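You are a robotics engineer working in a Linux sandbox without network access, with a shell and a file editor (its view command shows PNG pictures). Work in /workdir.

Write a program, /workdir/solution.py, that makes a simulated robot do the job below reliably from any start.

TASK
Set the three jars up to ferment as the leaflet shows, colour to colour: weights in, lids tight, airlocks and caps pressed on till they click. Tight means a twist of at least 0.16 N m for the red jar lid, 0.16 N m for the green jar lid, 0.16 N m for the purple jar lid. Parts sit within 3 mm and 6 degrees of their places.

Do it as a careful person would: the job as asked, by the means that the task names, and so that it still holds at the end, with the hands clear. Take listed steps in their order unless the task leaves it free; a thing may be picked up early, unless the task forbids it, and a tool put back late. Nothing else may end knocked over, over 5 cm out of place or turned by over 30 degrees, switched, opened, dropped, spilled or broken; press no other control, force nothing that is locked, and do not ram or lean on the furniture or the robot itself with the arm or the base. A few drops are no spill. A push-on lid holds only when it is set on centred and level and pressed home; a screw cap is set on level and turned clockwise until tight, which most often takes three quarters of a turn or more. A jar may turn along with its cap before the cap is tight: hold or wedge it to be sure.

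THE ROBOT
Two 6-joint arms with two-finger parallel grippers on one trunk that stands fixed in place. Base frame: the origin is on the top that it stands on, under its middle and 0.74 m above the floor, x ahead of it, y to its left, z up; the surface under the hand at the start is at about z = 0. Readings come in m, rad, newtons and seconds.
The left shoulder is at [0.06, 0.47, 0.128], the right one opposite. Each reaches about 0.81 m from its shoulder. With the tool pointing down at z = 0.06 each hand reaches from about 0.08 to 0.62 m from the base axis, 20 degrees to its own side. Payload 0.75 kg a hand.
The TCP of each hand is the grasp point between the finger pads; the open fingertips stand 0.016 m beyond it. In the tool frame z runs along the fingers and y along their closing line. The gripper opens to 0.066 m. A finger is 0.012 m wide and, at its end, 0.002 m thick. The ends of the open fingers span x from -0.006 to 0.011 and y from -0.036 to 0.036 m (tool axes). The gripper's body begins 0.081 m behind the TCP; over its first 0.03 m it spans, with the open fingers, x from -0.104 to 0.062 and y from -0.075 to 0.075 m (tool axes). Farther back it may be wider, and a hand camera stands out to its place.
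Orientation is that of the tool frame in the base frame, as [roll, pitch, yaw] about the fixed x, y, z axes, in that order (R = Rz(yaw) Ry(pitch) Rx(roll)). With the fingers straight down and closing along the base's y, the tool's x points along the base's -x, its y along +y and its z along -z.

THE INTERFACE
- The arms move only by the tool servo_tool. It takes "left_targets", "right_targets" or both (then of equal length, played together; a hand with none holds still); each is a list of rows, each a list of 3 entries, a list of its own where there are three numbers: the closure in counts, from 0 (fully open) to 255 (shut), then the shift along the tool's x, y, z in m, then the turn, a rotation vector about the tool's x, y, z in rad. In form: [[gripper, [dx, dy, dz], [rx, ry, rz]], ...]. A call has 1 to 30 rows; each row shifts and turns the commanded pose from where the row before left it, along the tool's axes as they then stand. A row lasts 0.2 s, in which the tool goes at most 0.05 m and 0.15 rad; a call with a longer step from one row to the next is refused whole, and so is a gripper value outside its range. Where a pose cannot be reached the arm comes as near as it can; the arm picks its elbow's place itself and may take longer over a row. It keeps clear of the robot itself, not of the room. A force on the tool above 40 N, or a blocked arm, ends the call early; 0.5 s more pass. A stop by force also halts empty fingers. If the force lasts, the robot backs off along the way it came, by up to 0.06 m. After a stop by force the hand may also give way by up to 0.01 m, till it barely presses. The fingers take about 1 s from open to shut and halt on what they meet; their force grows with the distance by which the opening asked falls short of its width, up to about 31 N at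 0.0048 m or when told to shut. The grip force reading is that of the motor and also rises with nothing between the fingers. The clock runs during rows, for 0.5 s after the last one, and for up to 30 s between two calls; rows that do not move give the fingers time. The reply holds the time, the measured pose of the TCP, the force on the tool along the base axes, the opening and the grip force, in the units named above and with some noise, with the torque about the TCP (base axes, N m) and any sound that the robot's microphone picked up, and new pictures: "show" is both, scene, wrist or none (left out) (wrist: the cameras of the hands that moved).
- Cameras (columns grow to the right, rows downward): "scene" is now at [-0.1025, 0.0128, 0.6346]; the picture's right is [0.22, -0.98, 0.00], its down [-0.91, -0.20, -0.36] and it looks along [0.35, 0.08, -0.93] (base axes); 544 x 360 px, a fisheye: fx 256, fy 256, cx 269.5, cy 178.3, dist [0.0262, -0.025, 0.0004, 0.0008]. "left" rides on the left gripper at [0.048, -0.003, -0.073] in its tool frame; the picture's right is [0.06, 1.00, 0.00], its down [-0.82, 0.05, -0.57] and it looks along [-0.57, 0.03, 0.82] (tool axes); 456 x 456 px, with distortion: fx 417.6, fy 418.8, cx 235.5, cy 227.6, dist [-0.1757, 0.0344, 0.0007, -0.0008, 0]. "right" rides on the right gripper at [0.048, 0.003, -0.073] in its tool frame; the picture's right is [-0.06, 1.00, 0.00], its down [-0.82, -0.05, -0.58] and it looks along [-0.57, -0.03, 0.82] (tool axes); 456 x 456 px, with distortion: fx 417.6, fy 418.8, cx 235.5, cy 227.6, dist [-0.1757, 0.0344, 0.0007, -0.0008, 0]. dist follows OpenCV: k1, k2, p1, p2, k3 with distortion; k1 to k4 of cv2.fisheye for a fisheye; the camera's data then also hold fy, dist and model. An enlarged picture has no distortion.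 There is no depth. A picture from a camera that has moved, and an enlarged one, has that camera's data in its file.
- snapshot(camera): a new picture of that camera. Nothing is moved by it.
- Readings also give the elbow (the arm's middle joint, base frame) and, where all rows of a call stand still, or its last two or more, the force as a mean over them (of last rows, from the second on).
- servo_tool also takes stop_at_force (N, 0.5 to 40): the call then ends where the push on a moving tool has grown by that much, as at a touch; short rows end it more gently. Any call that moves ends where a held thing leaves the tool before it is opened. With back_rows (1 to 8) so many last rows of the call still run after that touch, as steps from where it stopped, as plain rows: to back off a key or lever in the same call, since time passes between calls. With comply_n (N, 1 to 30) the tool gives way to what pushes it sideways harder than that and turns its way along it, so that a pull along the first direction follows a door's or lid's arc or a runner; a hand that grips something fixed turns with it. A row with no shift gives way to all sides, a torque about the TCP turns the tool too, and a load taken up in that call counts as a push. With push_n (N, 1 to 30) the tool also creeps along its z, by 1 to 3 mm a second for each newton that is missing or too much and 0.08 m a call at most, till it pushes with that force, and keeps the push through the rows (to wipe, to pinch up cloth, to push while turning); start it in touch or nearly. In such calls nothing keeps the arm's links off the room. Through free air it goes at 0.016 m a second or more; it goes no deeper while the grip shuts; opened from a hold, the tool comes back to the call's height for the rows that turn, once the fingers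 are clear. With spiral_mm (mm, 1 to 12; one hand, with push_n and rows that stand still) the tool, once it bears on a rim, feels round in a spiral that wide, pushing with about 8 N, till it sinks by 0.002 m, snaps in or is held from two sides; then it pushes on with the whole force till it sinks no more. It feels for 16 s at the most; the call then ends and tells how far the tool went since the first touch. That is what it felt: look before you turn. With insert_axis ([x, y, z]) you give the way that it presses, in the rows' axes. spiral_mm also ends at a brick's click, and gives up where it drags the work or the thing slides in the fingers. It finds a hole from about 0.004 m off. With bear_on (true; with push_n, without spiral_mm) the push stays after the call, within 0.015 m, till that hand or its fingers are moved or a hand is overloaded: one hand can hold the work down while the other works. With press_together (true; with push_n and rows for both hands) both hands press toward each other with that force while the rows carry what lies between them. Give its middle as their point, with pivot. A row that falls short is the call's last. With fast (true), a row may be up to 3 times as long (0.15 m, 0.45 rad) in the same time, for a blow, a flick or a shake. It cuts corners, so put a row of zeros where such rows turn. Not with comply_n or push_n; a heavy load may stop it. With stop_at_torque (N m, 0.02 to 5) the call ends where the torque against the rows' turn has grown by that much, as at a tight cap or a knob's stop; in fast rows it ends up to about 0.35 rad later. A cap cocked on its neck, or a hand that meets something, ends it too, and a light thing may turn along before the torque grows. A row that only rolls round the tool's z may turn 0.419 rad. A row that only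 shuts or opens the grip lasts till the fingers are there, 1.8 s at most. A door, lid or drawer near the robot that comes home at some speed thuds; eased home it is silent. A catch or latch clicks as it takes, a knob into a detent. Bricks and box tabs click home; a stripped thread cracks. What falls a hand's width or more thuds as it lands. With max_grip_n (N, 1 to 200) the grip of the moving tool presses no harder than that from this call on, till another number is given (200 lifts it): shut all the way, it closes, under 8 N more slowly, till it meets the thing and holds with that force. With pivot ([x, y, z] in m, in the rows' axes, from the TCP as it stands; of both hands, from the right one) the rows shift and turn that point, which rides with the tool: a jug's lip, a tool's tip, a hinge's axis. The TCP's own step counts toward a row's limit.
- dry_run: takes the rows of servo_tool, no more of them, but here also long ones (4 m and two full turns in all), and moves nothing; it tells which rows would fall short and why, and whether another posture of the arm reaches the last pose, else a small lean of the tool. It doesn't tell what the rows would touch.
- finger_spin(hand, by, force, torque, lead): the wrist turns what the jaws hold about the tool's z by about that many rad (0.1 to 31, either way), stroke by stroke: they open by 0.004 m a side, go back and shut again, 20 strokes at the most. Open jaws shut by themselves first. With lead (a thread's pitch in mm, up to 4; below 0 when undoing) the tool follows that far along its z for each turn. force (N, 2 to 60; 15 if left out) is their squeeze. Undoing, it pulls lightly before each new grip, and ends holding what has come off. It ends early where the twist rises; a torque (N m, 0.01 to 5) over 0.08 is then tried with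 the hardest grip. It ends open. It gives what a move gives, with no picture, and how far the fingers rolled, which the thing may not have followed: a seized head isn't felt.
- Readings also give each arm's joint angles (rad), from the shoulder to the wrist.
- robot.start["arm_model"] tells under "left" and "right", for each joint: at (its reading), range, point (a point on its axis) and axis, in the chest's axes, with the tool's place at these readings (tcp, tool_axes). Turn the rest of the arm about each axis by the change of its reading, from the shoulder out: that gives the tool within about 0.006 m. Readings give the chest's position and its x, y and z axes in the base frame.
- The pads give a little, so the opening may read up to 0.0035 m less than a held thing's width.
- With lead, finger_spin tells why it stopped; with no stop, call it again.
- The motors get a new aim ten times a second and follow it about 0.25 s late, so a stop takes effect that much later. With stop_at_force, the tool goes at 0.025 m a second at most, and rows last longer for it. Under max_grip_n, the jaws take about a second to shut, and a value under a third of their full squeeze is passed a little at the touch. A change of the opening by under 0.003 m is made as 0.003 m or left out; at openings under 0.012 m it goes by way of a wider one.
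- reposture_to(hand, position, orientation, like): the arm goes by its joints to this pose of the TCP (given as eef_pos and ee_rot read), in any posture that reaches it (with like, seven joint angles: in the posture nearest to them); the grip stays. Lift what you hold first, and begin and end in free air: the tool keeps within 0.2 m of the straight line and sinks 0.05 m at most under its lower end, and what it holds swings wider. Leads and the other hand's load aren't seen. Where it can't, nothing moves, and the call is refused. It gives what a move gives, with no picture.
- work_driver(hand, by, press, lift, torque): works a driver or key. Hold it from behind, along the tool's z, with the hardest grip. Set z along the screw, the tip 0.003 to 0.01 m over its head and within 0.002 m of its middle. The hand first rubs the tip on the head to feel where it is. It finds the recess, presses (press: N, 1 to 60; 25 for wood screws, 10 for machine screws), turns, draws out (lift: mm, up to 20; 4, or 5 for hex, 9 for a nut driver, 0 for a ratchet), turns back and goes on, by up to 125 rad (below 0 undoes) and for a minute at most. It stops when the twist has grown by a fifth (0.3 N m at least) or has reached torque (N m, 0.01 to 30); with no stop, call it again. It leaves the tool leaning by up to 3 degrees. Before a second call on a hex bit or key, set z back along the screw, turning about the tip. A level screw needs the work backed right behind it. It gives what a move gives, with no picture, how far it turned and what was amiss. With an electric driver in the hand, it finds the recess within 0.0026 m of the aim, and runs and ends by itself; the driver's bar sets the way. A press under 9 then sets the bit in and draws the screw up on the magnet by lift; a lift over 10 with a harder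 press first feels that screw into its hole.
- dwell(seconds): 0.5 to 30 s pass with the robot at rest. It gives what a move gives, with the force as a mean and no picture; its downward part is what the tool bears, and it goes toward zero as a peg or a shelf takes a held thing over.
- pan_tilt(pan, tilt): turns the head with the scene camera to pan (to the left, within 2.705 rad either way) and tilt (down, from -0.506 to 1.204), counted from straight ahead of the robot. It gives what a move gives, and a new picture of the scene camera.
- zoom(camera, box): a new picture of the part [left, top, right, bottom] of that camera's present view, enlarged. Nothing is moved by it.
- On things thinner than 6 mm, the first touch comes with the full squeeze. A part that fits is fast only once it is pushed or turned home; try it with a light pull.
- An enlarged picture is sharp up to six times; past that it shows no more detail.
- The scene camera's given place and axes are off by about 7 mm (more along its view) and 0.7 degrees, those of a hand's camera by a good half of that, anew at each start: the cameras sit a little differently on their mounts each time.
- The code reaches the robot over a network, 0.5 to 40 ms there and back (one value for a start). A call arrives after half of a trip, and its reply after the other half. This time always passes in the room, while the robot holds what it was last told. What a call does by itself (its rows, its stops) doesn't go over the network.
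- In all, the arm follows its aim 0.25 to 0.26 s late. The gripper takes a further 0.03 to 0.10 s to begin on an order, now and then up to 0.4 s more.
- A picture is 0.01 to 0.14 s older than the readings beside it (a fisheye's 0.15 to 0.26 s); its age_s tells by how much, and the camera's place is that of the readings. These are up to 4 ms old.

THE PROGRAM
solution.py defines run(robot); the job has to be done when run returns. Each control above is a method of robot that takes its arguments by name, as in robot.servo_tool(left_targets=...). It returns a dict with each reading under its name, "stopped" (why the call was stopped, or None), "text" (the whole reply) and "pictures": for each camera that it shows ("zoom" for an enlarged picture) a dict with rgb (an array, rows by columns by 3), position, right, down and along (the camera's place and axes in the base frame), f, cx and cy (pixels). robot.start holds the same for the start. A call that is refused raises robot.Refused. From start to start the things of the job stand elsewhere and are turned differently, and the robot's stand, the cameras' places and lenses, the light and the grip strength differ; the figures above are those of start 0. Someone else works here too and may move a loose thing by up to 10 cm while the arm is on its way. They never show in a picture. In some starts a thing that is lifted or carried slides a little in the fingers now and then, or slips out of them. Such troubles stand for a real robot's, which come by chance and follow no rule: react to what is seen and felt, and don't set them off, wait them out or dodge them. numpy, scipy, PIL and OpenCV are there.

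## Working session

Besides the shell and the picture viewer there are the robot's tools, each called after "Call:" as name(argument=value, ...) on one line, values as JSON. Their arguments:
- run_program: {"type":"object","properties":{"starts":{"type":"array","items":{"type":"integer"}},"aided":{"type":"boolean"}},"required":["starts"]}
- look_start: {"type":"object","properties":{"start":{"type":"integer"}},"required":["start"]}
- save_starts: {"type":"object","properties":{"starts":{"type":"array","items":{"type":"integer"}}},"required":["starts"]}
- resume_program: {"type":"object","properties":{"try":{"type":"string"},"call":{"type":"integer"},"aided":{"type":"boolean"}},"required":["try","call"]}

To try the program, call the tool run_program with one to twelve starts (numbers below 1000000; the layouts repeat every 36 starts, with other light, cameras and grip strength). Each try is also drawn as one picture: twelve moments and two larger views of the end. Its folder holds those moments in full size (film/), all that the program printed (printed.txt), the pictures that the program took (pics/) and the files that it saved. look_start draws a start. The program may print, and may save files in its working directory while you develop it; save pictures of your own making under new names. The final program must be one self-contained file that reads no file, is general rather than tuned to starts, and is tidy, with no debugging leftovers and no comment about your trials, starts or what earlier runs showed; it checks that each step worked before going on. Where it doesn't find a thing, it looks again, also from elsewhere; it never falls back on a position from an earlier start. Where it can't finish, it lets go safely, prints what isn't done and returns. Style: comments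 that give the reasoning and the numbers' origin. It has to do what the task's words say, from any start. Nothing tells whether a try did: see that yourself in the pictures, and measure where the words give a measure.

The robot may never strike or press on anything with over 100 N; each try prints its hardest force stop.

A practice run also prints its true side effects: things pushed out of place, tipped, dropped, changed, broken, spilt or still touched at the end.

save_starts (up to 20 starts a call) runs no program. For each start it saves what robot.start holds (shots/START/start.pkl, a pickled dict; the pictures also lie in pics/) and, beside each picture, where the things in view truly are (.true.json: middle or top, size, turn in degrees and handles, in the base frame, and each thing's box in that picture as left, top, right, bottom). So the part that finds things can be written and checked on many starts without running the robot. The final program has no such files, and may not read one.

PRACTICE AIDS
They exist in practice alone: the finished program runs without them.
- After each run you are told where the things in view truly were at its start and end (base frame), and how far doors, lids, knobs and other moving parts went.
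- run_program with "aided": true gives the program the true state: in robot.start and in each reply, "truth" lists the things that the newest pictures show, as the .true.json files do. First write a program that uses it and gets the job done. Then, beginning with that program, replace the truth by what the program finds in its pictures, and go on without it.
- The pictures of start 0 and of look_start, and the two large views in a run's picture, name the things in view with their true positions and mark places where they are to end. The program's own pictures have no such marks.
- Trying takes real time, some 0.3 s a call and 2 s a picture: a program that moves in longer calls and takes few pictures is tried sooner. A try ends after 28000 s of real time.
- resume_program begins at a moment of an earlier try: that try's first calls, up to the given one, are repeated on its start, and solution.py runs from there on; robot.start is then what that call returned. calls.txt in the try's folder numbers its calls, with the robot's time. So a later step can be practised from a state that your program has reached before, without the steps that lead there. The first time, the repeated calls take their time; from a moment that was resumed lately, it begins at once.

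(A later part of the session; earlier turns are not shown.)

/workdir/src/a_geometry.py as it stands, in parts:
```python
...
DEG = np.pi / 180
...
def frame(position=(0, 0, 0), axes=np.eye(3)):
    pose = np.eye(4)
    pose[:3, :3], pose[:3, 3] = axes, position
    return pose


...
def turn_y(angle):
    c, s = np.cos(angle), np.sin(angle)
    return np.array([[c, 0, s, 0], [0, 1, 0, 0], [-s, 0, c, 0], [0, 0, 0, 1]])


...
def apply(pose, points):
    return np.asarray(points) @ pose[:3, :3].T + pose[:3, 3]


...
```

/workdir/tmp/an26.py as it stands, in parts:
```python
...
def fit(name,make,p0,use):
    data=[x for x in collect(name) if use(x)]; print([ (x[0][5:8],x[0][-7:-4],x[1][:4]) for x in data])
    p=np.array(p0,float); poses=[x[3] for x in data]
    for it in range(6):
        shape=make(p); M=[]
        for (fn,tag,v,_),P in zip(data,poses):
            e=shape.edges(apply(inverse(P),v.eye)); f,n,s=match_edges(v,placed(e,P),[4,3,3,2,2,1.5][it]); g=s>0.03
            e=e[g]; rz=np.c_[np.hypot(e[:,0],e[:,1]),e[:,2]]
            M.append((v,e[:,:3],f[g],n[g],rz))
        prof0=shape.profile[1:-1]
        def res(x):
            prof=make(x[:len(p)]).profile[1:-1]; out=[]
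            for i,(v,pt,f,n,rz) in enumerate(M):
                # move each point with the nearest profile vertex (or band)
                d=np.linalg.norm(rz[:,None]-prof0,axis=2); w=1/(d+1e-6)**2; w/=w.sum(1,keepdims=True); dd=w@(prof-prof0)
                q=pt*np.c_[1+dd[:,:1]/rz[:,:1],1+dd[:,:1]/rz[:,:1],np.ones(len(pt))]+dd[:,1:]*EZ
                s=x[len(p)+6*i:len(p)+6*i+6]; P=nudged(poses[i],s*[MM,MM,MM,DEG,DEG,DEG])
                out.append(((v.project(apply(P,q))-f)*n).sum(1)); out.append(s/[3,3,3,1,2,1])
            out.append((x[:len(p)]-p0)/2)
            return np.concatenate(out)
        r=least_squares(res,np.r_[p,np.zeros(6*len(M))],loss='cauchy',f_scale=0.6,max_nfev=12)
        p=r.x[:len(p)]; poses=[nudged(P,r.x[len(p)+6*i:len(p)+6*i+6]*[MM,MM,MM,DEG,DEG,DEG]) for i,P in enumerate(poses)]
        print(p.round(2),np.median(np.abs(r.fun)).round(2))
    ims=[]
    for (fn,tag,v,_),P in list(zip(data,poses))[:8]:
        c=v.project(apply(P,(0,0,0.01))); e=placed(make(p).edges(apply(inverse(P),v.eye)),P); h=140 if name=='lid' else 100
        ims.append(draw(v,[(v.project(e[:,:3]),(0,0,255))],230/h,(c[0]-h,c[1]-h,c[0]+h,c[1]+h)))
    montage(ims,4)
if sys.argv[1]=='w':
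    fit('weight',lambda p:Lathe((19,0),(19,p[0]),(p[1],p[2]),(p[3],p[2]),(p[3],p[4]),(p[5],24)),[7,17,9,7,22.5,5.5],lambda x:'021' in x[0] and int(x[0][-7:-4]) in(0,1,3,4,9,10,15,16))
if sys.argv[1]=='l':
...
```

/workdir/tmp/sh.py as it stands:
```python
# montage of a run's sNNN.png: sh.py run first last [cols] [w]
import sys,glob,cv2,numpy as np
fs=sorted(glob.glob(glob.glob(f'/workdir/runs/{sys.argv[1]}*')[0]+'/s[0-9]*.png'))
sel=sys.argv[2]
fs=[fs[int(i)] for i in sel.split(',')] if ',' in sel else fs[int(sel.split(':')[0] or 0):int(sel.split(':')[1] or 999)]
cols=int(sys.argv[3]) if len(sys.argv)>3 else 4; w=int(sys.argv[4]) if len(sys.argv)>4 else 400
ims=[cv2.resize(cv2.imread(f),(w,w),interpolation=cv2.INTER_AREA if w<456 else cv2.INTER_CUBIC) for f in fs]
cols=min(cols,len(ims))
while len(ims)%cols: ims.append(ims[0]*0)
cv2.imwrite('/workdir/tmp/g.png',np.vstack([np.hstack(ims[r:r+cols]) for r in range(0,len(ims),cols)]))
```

View /workdir/tmp/g.png

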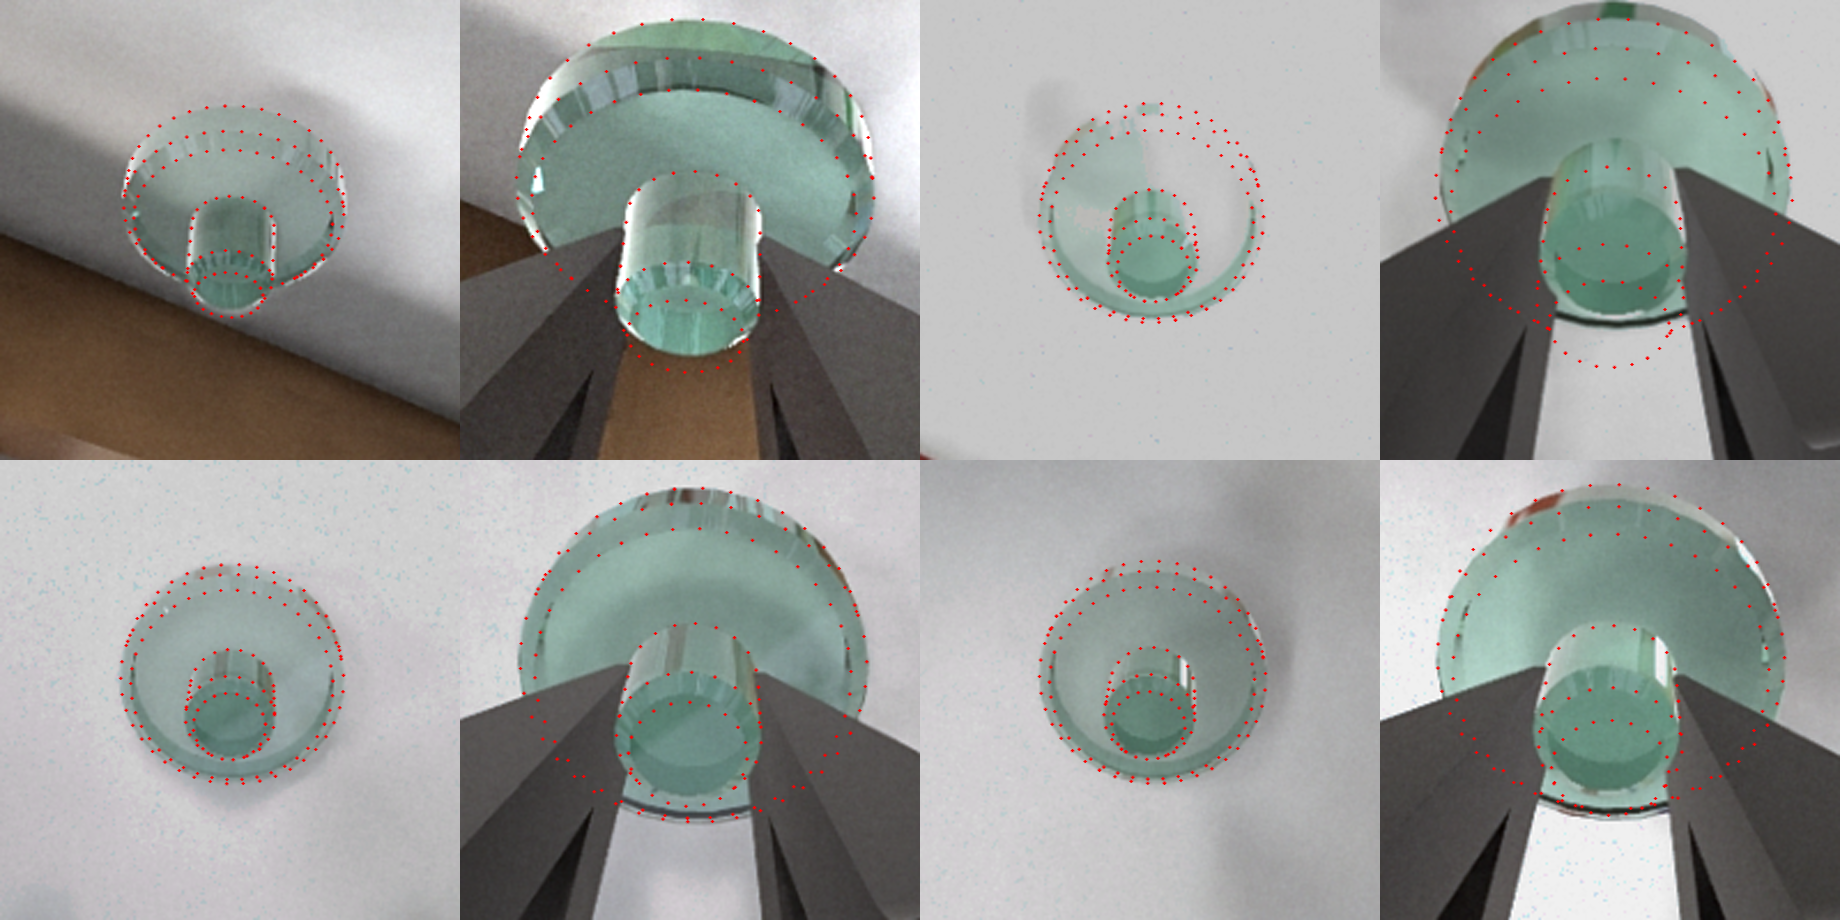

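```bash
cd /workdir && sed -i 's/(p\[5\],24)),\[7,17,9,7,22.5,5.5\]/(p[5],p[6])),[6.2,17,8.4,7,20.6,5.6,22]/; s#s/\[3,3,3,1,2,1\]#s/[3,3,3,.3,.3,.3]#' tmp/an26.py && python - <<'EOF'
s=open('/workdir/tmp/an26.py').read()
s=s.replace("poses=[x[3] for x in data]","poses=[x[3] for x in data]\n    for i,x in enumerate(data):\n        if x[1].startswith('hold'):\n            z=x[3][:3,2]; t=min((0,12,24,36,-12,-24),key=lambda t:abs(np.arctan2(z[0],-z[2])/DEG-t)); m=apply(x[3],(0,0,.012)); R=turn_y(np.pi-t*DEG)[:3,:3]; poses[i]=frame(m-R@np.array([0,0,.012]),R)")
open('/workdir/tmp/an26.py','w').write(s)
EOF
python tmp/an26.py w
```

```text
[('021', '000', 'sigh'), ('021', '001', 'hold'), ('021', '003', 'sigh'), ('021', '004', 'hold'), ('021', '009', 'sigh'), ('021', '010', 'hold'), ('021', '015', 'sigh'), ('021', '016', 'hold')]
[ 5.83 17.06  8.07  6.96 19.87  5.67 21.74] 0.48
[ 5.83 17.06  8.02  6.97 19.82  5.65 21.66] 0.37
[ 5.81 17.07  8.    6.97 19.78  5.66 21.67] 0.37
[ 5.84 17.04  7.97  6.96 19.75  5.63 21.64] 0.33
[ 5.86 17.04  7.96  6.96 19.74  5.63 21.62] 0.32
[ 5.89 17.03  7.96  6.96 19.72  5.62 21.57] 0.28
```

View /workdir/tmp/g.png

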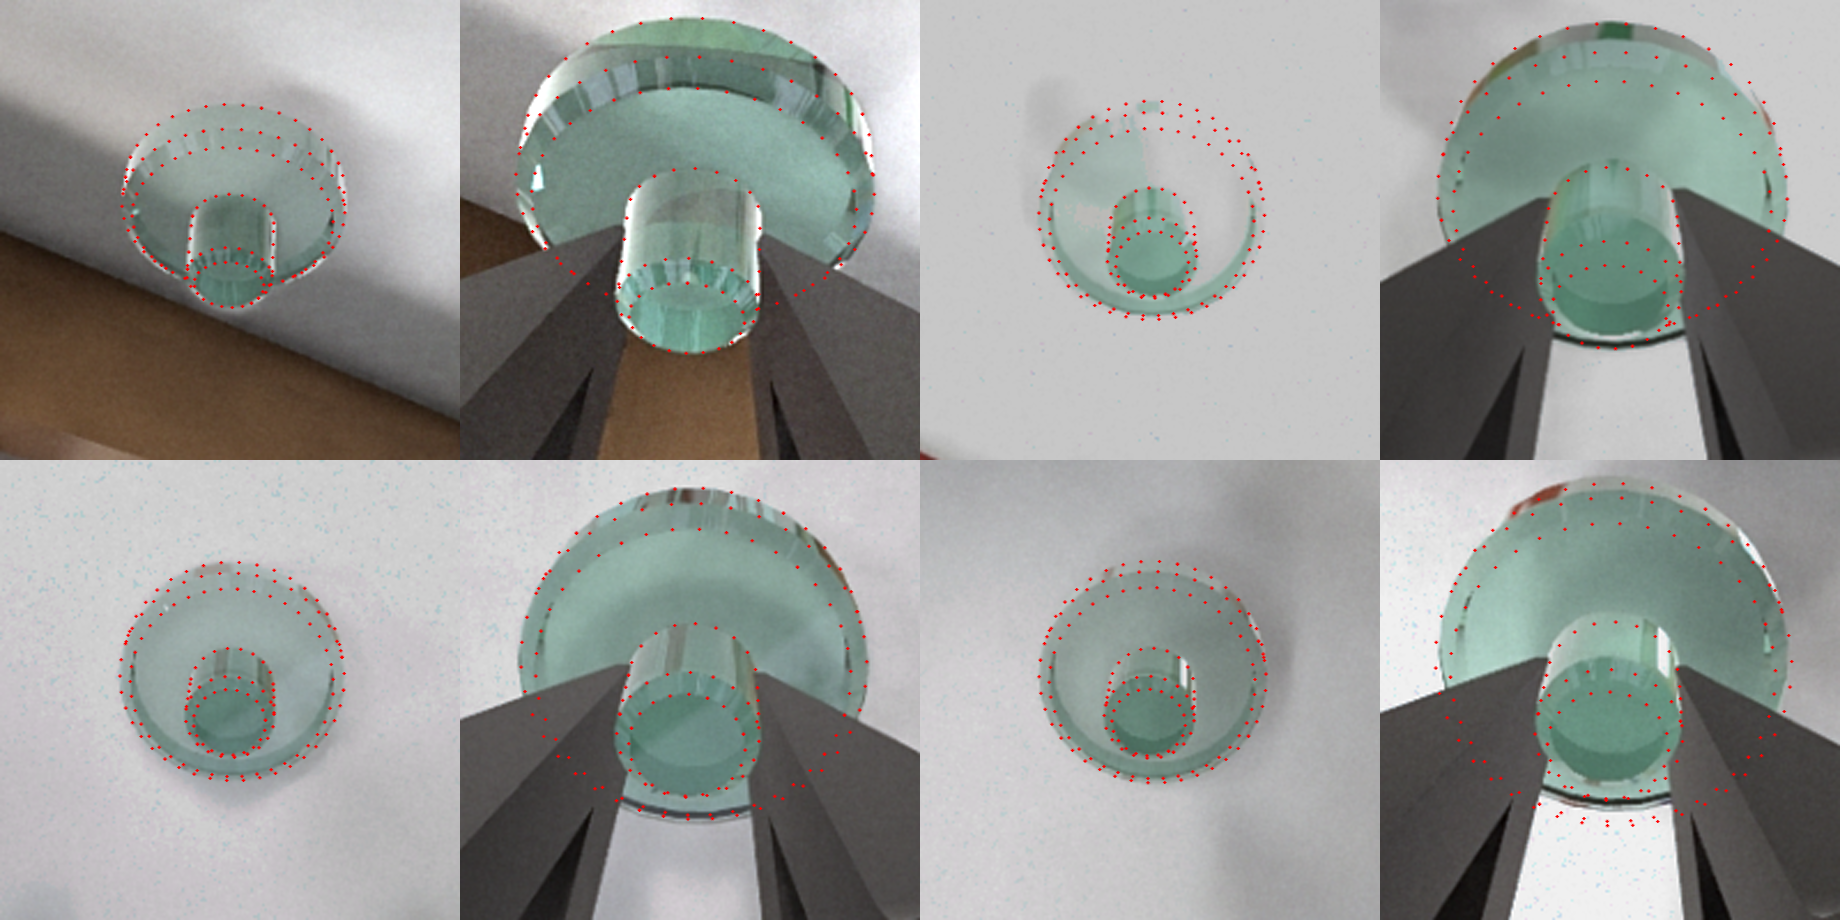

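```bash
cd /workdir && ls -d runs/01[5-9]* runs/020*; python tmp/sh.py 017 0:12 6 330
```

```text
runs/015_start14
runs/016_start14
runs/017_start14
runs/018_start14
runs/019_start14
runs/020_start14
```

View /workdir/tmp/g.png

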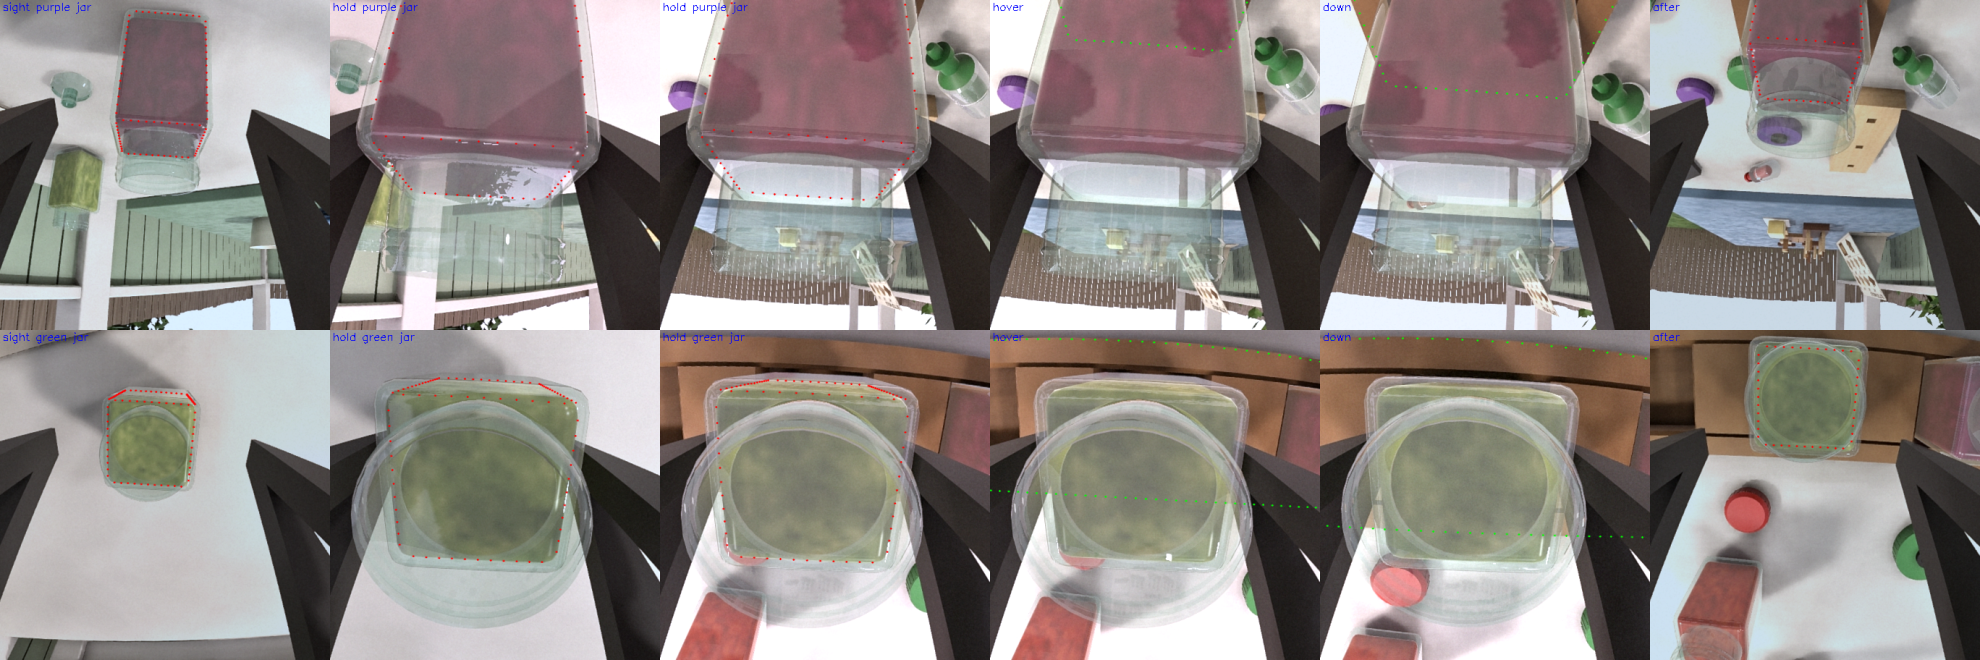

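```bash
cd /workdir && df -h . | tail -1; du -sh runs; ls runs/029_start14/pics | head -30 | tr '\n' ' '; head -12 runs/029_start14/calls.txt; sed -n 1,16p runs/014_start14/calls.txt; cat tmp/smoke.py tmp/fake.py | head -90
```

```text
/dev/vda        252G  2.8G   79G   4% /
911M	runs
448_right.json 448_right.png 453_right.json 453_right.png 457_right.json 457_right.png 460_right.json 460_right.png 463_right.json 463_right.png 467_right.json 467_right.png 1 0.8 s reposture_to
2 5.1 s servo_tool
3 5.8 s reposture_to
4 8.3 s servo_tool
5 9.6 s pan_tilt
6 9.6 s zoom
7 9.6 s zoom
8 9.7 s zoom
9 9.7 s zoom
10 9.7 s zoom
11 9.7 s zoom
12 9.7 s zoom
1 0.8 s reposture_to
2 5.1 s servo_tool
3 5.8 s reposture_to
4 8.3 s servo_tool
5 9.6 s pan_tilt
6 9.6 s zoom
7 9.6 s zoom
8 9.7 s zoom
9 9.7 s zoom
10 9.7 s zoom
11 9.7 s zoom
12 9.7 s zoom
13 9.8 s zoom
14 28.9 s servo_tool
15 29.8 s servo_tool
16 32.8 s servo_tool
# runs solution.py's experiment offline from a saved state, with stubs for seeing
import sys,os,pickle,tempfile
fn=os.path.abspath(sys.argv[1]); os.chdir(tempfile.mkdtemp())
exec(compile(open('/workdir/solution.py').read(),'solution.py','exec')); exec(open('/workdir/tmp/fake.py').read())
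start=pickle.load(open('/workdir/shots/14/start.pkl','rb')); st=pickle.load(open(fn,'rb'))
r=Fake(start); r.T={d['side']:forward(d['side'],d['command']) for d in st['arms']}; r.start=r.reply()
_rep=r.reply
def rep():
    x=_rep()
    for h in SHOULDER:
        if r.w[h]<0.001: x[h+'_width']=W[0]
    x['text']='click'; return x
r.reply=rep; W=[0]
r.finger_spin=r.dwell=lambda **k: rep()
find_state=lambda robot: fn
_pk=pick
def pick(world,arm,part,in_hand): W[0]=GRIPS[part.kind].width; return _pk(world,arm,part,in_hand)
refine=lambda views,thing,pose,*a,**k:(pose,1.0)
_si=lambda world,views,part: part.pose
Head.map=lambda s:None; survey=lambda *a:{}
Arm.lag=lambda s,q,way: np.zeros(6)
import io,contextlib
b=io.StringIO()
with contextlib.redirect_stdout(b): run(r)
print('\n'.join(b.getvalue().splitlines()[-int(sys.argv[2]) if len(sys.argv)>2 else -4:]))
# offline kinematic stand-in, to catch plain bugs in the planner
class Fake:
    class Refused(Exception): pass
    def __init__(s,start): s.start=start; s.T={h:read_pose(start,h) for h in SHOULDER}; s.w={h:0.066 for h in SHOULDER}; s.rows=0
    def reply(s):
        r=dict(s.start); r['stopped']=None; r['clock']=s.rows*0.2
        for h,T in s.T.items():
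            q=backward(h,T); q=q*([-1,1,1,-1,1,-1] if h=='left' else 1)
            r[h+'_eef_pos']=T[:3,3]; r[h+'_ee_rot']=Rotation.from_matrix(T[:3,:3]).as_euler('xyz'); r[h+'_joint angles']=np.insert(q,2,0); r[h+'_width']=s.w[h]
        return r
    def servo_tool(s,**k):
        for h in SHOULDER:
            for g,d,w in k.get(h+'_targets',[]):
                assert np.linalg.norm(d)<=0.05 and np.linalg.norm(w)<=0.15
                s.T[h]=s.T[h]@frame(d,rotation(w)); s.w[h]=0.066*(1-g/255); s.rows+=1
        s.rows+=2.5
        return s.reply()
    def reposture_to(s,hand,position,orientation): s.T[hand]=frame(position,Rotation.from_euler('xyz',orientation).as_matrix()); return s.reply()
    def snapshot(s,**k): return s.reply()
    pan_tilt=snapshot
```

```bash
cd /workdir && ls -la . src tmp | head -120 && cat build.sh && wc -l src/*
```

```text
.:
total 124
drwxr-xr-x  9 agent agent  4096 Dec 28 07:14 .
drwxr-xr-x 22 root  root   4096 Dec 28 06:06 ..
-rwxr-xr-x  1 agent agent   167 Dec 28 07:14 build.sh
drwxr-xr-x  2 agent agent  4096 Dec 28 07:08 old
drwxr-xr-x  2 agent agent  4096 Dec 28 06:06 pics
drwxr-xr-x 45 agent agent  4096 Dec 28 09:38 runs
drwxr-xr-x 38 agent agent  4096 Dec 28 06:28 shots
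-rw-r--r--  1 agent agent 80305 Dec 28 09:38 solution.py
drwxr-xr-x  2 agent agent  4096 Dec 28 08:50 src
drwxr-xr-x  3 agent agent  4096 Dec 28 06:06 start0
drwxr-xr-x  2 agent agent  4096 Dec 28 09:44 tmp

src:
total 108
drwxr-xr-x 2 agent agent  4096 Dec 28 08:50 .
drwxr-xr-x 9 agent agent  4096 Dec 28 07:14 ..
-rw-r--r-- 1 agent agent  6033 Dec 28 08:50 a_geometry.py
-rw-r--r-- 1 agent agent  5919 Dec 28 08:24 b_view.py
-rw-r--r-- 1 agent agent  6527 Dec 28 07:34 c_shapes.py
-rw-r--r-- 1 agent agent 10548 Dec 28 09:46 d_arm.py
-rw-r--r-- 1 agent agent  6308 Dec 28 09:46 e_world.py
-rw-r--r-- 1 agent agent 14181 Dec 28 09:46 f_find.py
-rw-r--r-- 1 agent agent  7309 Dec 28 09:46 g_route.py
-rw-r--r-- 1 agent agent  7988 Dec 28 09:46 h_plan.py
-rw-r--r-- 1 agent agent  6294 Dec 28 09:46 i_hands.py
-rw-r--r-- 1 agent agent  5616 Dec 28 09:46 j_fit.py
-rw-r--r-- 1 agent agent  4810 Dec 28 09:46 k_job.py

tmp:
total 223692
drwxr-xr-x 2 agent agent      4096 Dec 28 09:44 .
drwxr-xr-x 9 agent agent      4096 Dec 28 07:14 ..
-rw-r--r-- 1 agent agent       370 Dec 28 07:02 an1.py
-rw-r--r-- 1 agent agent       809 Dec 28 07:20 an10.py
-rw-r--r-- 1 agent agent      1351 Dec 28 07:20 an11.py
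-rw-r--r-- 1 agent agent      1307 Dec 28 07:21 an12.py
-rw-r--r-- 1 agent agent      2615 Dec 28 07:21 an13.py
-rw-r--r-- 1 agent agent      1323 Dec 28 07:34 an14.py
-rw-r--r-- 1 agent agent       745 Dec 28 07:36 an15.py
-rw-r--r-- 1 agent agent       452 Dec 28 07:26 an16.py
-rw-r--r-- 1 agent agent      1085 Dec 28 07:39 an17.py
-rw-r--r-- 1 agent agent       888 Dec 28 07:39 an18.py
-rw-r--r-- 1 agent agent      1440 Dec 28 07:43 an19.py
-rw-r--r-- 1 agent agent       964 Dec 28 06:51 an2.py
-rw-r--r-- 1 agent agent       576 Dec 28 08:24 an20.py
-rw-r--r-- 1 agent agent       892 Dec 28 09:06 an21.py
-rw-r--r-- 1 agent agent       939 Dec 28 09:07 an22.py
-rw-r--r-- 1 agent agent       780 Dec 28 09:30 an23.py
-rw-r--r-- 1 agent agent      2095 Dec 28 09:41 an24.py
-rw-r--r-- 1 agent agent       342 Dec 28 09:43 an25.py
-rw-r--r-- 1 agent agent      2828 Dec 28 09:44 an26.py
-rw-r--r-- 1 agent agent      3764 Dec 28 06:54 an3.py
-rw-r--r-- 1 agent agent       705 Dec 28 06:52 an4.py
-rw-r--r-- 1 agent agent      3172 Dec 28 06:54 an5.py
-rw-r--r-- 1 agent agent      2147 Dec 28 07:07 an6.py
-rw-r--r-- 1 agent agent       535 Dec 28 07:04 an7.py
-rw-r--r-- 1 agent agent       860 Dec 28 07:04 an8.py
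-rw-r--r-- 1 agent agent      2292 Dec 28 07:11 an9.py
-rw-r--r-- 1 agent agent      4137 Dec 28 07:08 common.py
-rw-r--r-- 1 agent agent      1101 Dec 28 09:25 common2.py
-rw-r--r-- 1 agent agent      1360 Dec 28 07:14 dev_common.py
-rw-r--r-- 1 agent agent      5608 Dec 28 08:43 dev_job.py
-rw-r--r-- 1 agent agent      1792 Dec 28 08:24 dv.py
-rw-r--r-- 1 agent agent      1916 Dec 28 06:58 exp.py
-rw-r--r-- 1 agent agent      2173 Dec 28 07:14 exp1.py
-rw-r--r-- 1 agent agent      1388 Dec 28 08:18 exp2.py
-rw-r--r-- 1 agent agent      1128 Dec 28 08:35 exp3.py
-rw-r--r-- 1 agent agent       982 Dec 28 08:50 exp4.py
-rw-r--r-- 1 agent agent       811 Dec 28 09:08 exp5.py
-rw-r--r-- 1 agent agent       780 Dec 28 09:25 exp6.py
-rw-r--r-- 1 agent agent       963 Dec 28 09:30 exp7.py
-rw-r--r-- 1 agent agent      1354 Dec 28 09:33 exp8.py
-rw-r--r-- 1 agent agent       982 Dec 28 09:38 exp9.py
-rw-r--r-- 1 agent agent      1126 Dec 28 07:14 fake.py
-rw-r--r-- 1 agent agent   1954751 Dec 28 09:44 g.png
-rw-r--r-- 1 agent agent   2657614 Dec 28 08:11 g2.png
-rw-r--r-- 1 agent agent       641 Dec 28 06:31 grid.py
-rw-r--r-- 1 agent agent   3951597 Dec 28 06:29 grid0.png
-rw-r--r-- 1 agent agent      3737 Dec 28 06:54 handeye.pkl
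-rw-r--r-- 1 agent agent      3482 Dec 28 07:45 poses14.pkl
-rw-r--r-- 1 agent agent      3482 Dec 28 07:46 poses18.pkl
-rw-r--r-- 1 agent agent      3482 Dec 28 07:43 poses2.pkl
-rw-r--r-- 1 agent agent      3323 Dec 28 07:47 poses20.pkl
-rw-r--r-- 1 agent agent      3482 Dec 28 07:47 poses23.pkl
-rw-r--r-- 1 agent agent      3482 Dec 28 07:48 poses24.pkl
-rw-r--r-- 1 agent agent      3482 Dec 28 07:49 poses26.pkl
-rw-r--r-- 1 agent agent      3482 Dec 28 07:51 poses28.pkl
-rw-r--r-- 1 agent agent      3482 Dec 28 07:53 poses34.pkl
-rw-r--r-- 1 agent agent      3482 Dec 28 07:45 poses8.pkl
-rwxr-xr-x 1 agent agent       206 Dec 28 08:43 res.sh
-rw-r--r-- 1 agent agent        40 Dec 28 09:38 resume.txt
-rw-r--r-- 1 agent agent       690 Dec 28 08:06 sh.py
-rw-r--r-- 1 agent agent      1151 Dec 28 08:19 smoke.py
-rw-r--r-- 1 agent agent       680 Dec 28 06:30 stats.py
-rw-r--r-- 1 agent agent       967 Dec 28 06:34 stats2.py
-rw-r--r-- 1 agent agent      1207 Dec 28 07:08 survey_run.py
-rw-r--r-- 1 agent agent 220223805 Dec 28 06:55 views.pkl
#!/bin/bash
# usage: build.sh [dev files...]
cd /workdir; cat src/[a-z]_*.py "$@" > solution.py; python -c "import ast;ast.parse(open('/workdir/solution.py').read())"
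  172 src/a_geometry.py
  121 src/b_view.py
  121 src/c_shapes.py
  209 src/d_arm.py
  118 src/e_world.py
  271 src/f_find.py
  168 src/g_route.py
  148 src/h_plan.py
  147 src/i_hands.py
  136 src/j_fit.py
  119 src/k_job.py
 1730 total
```

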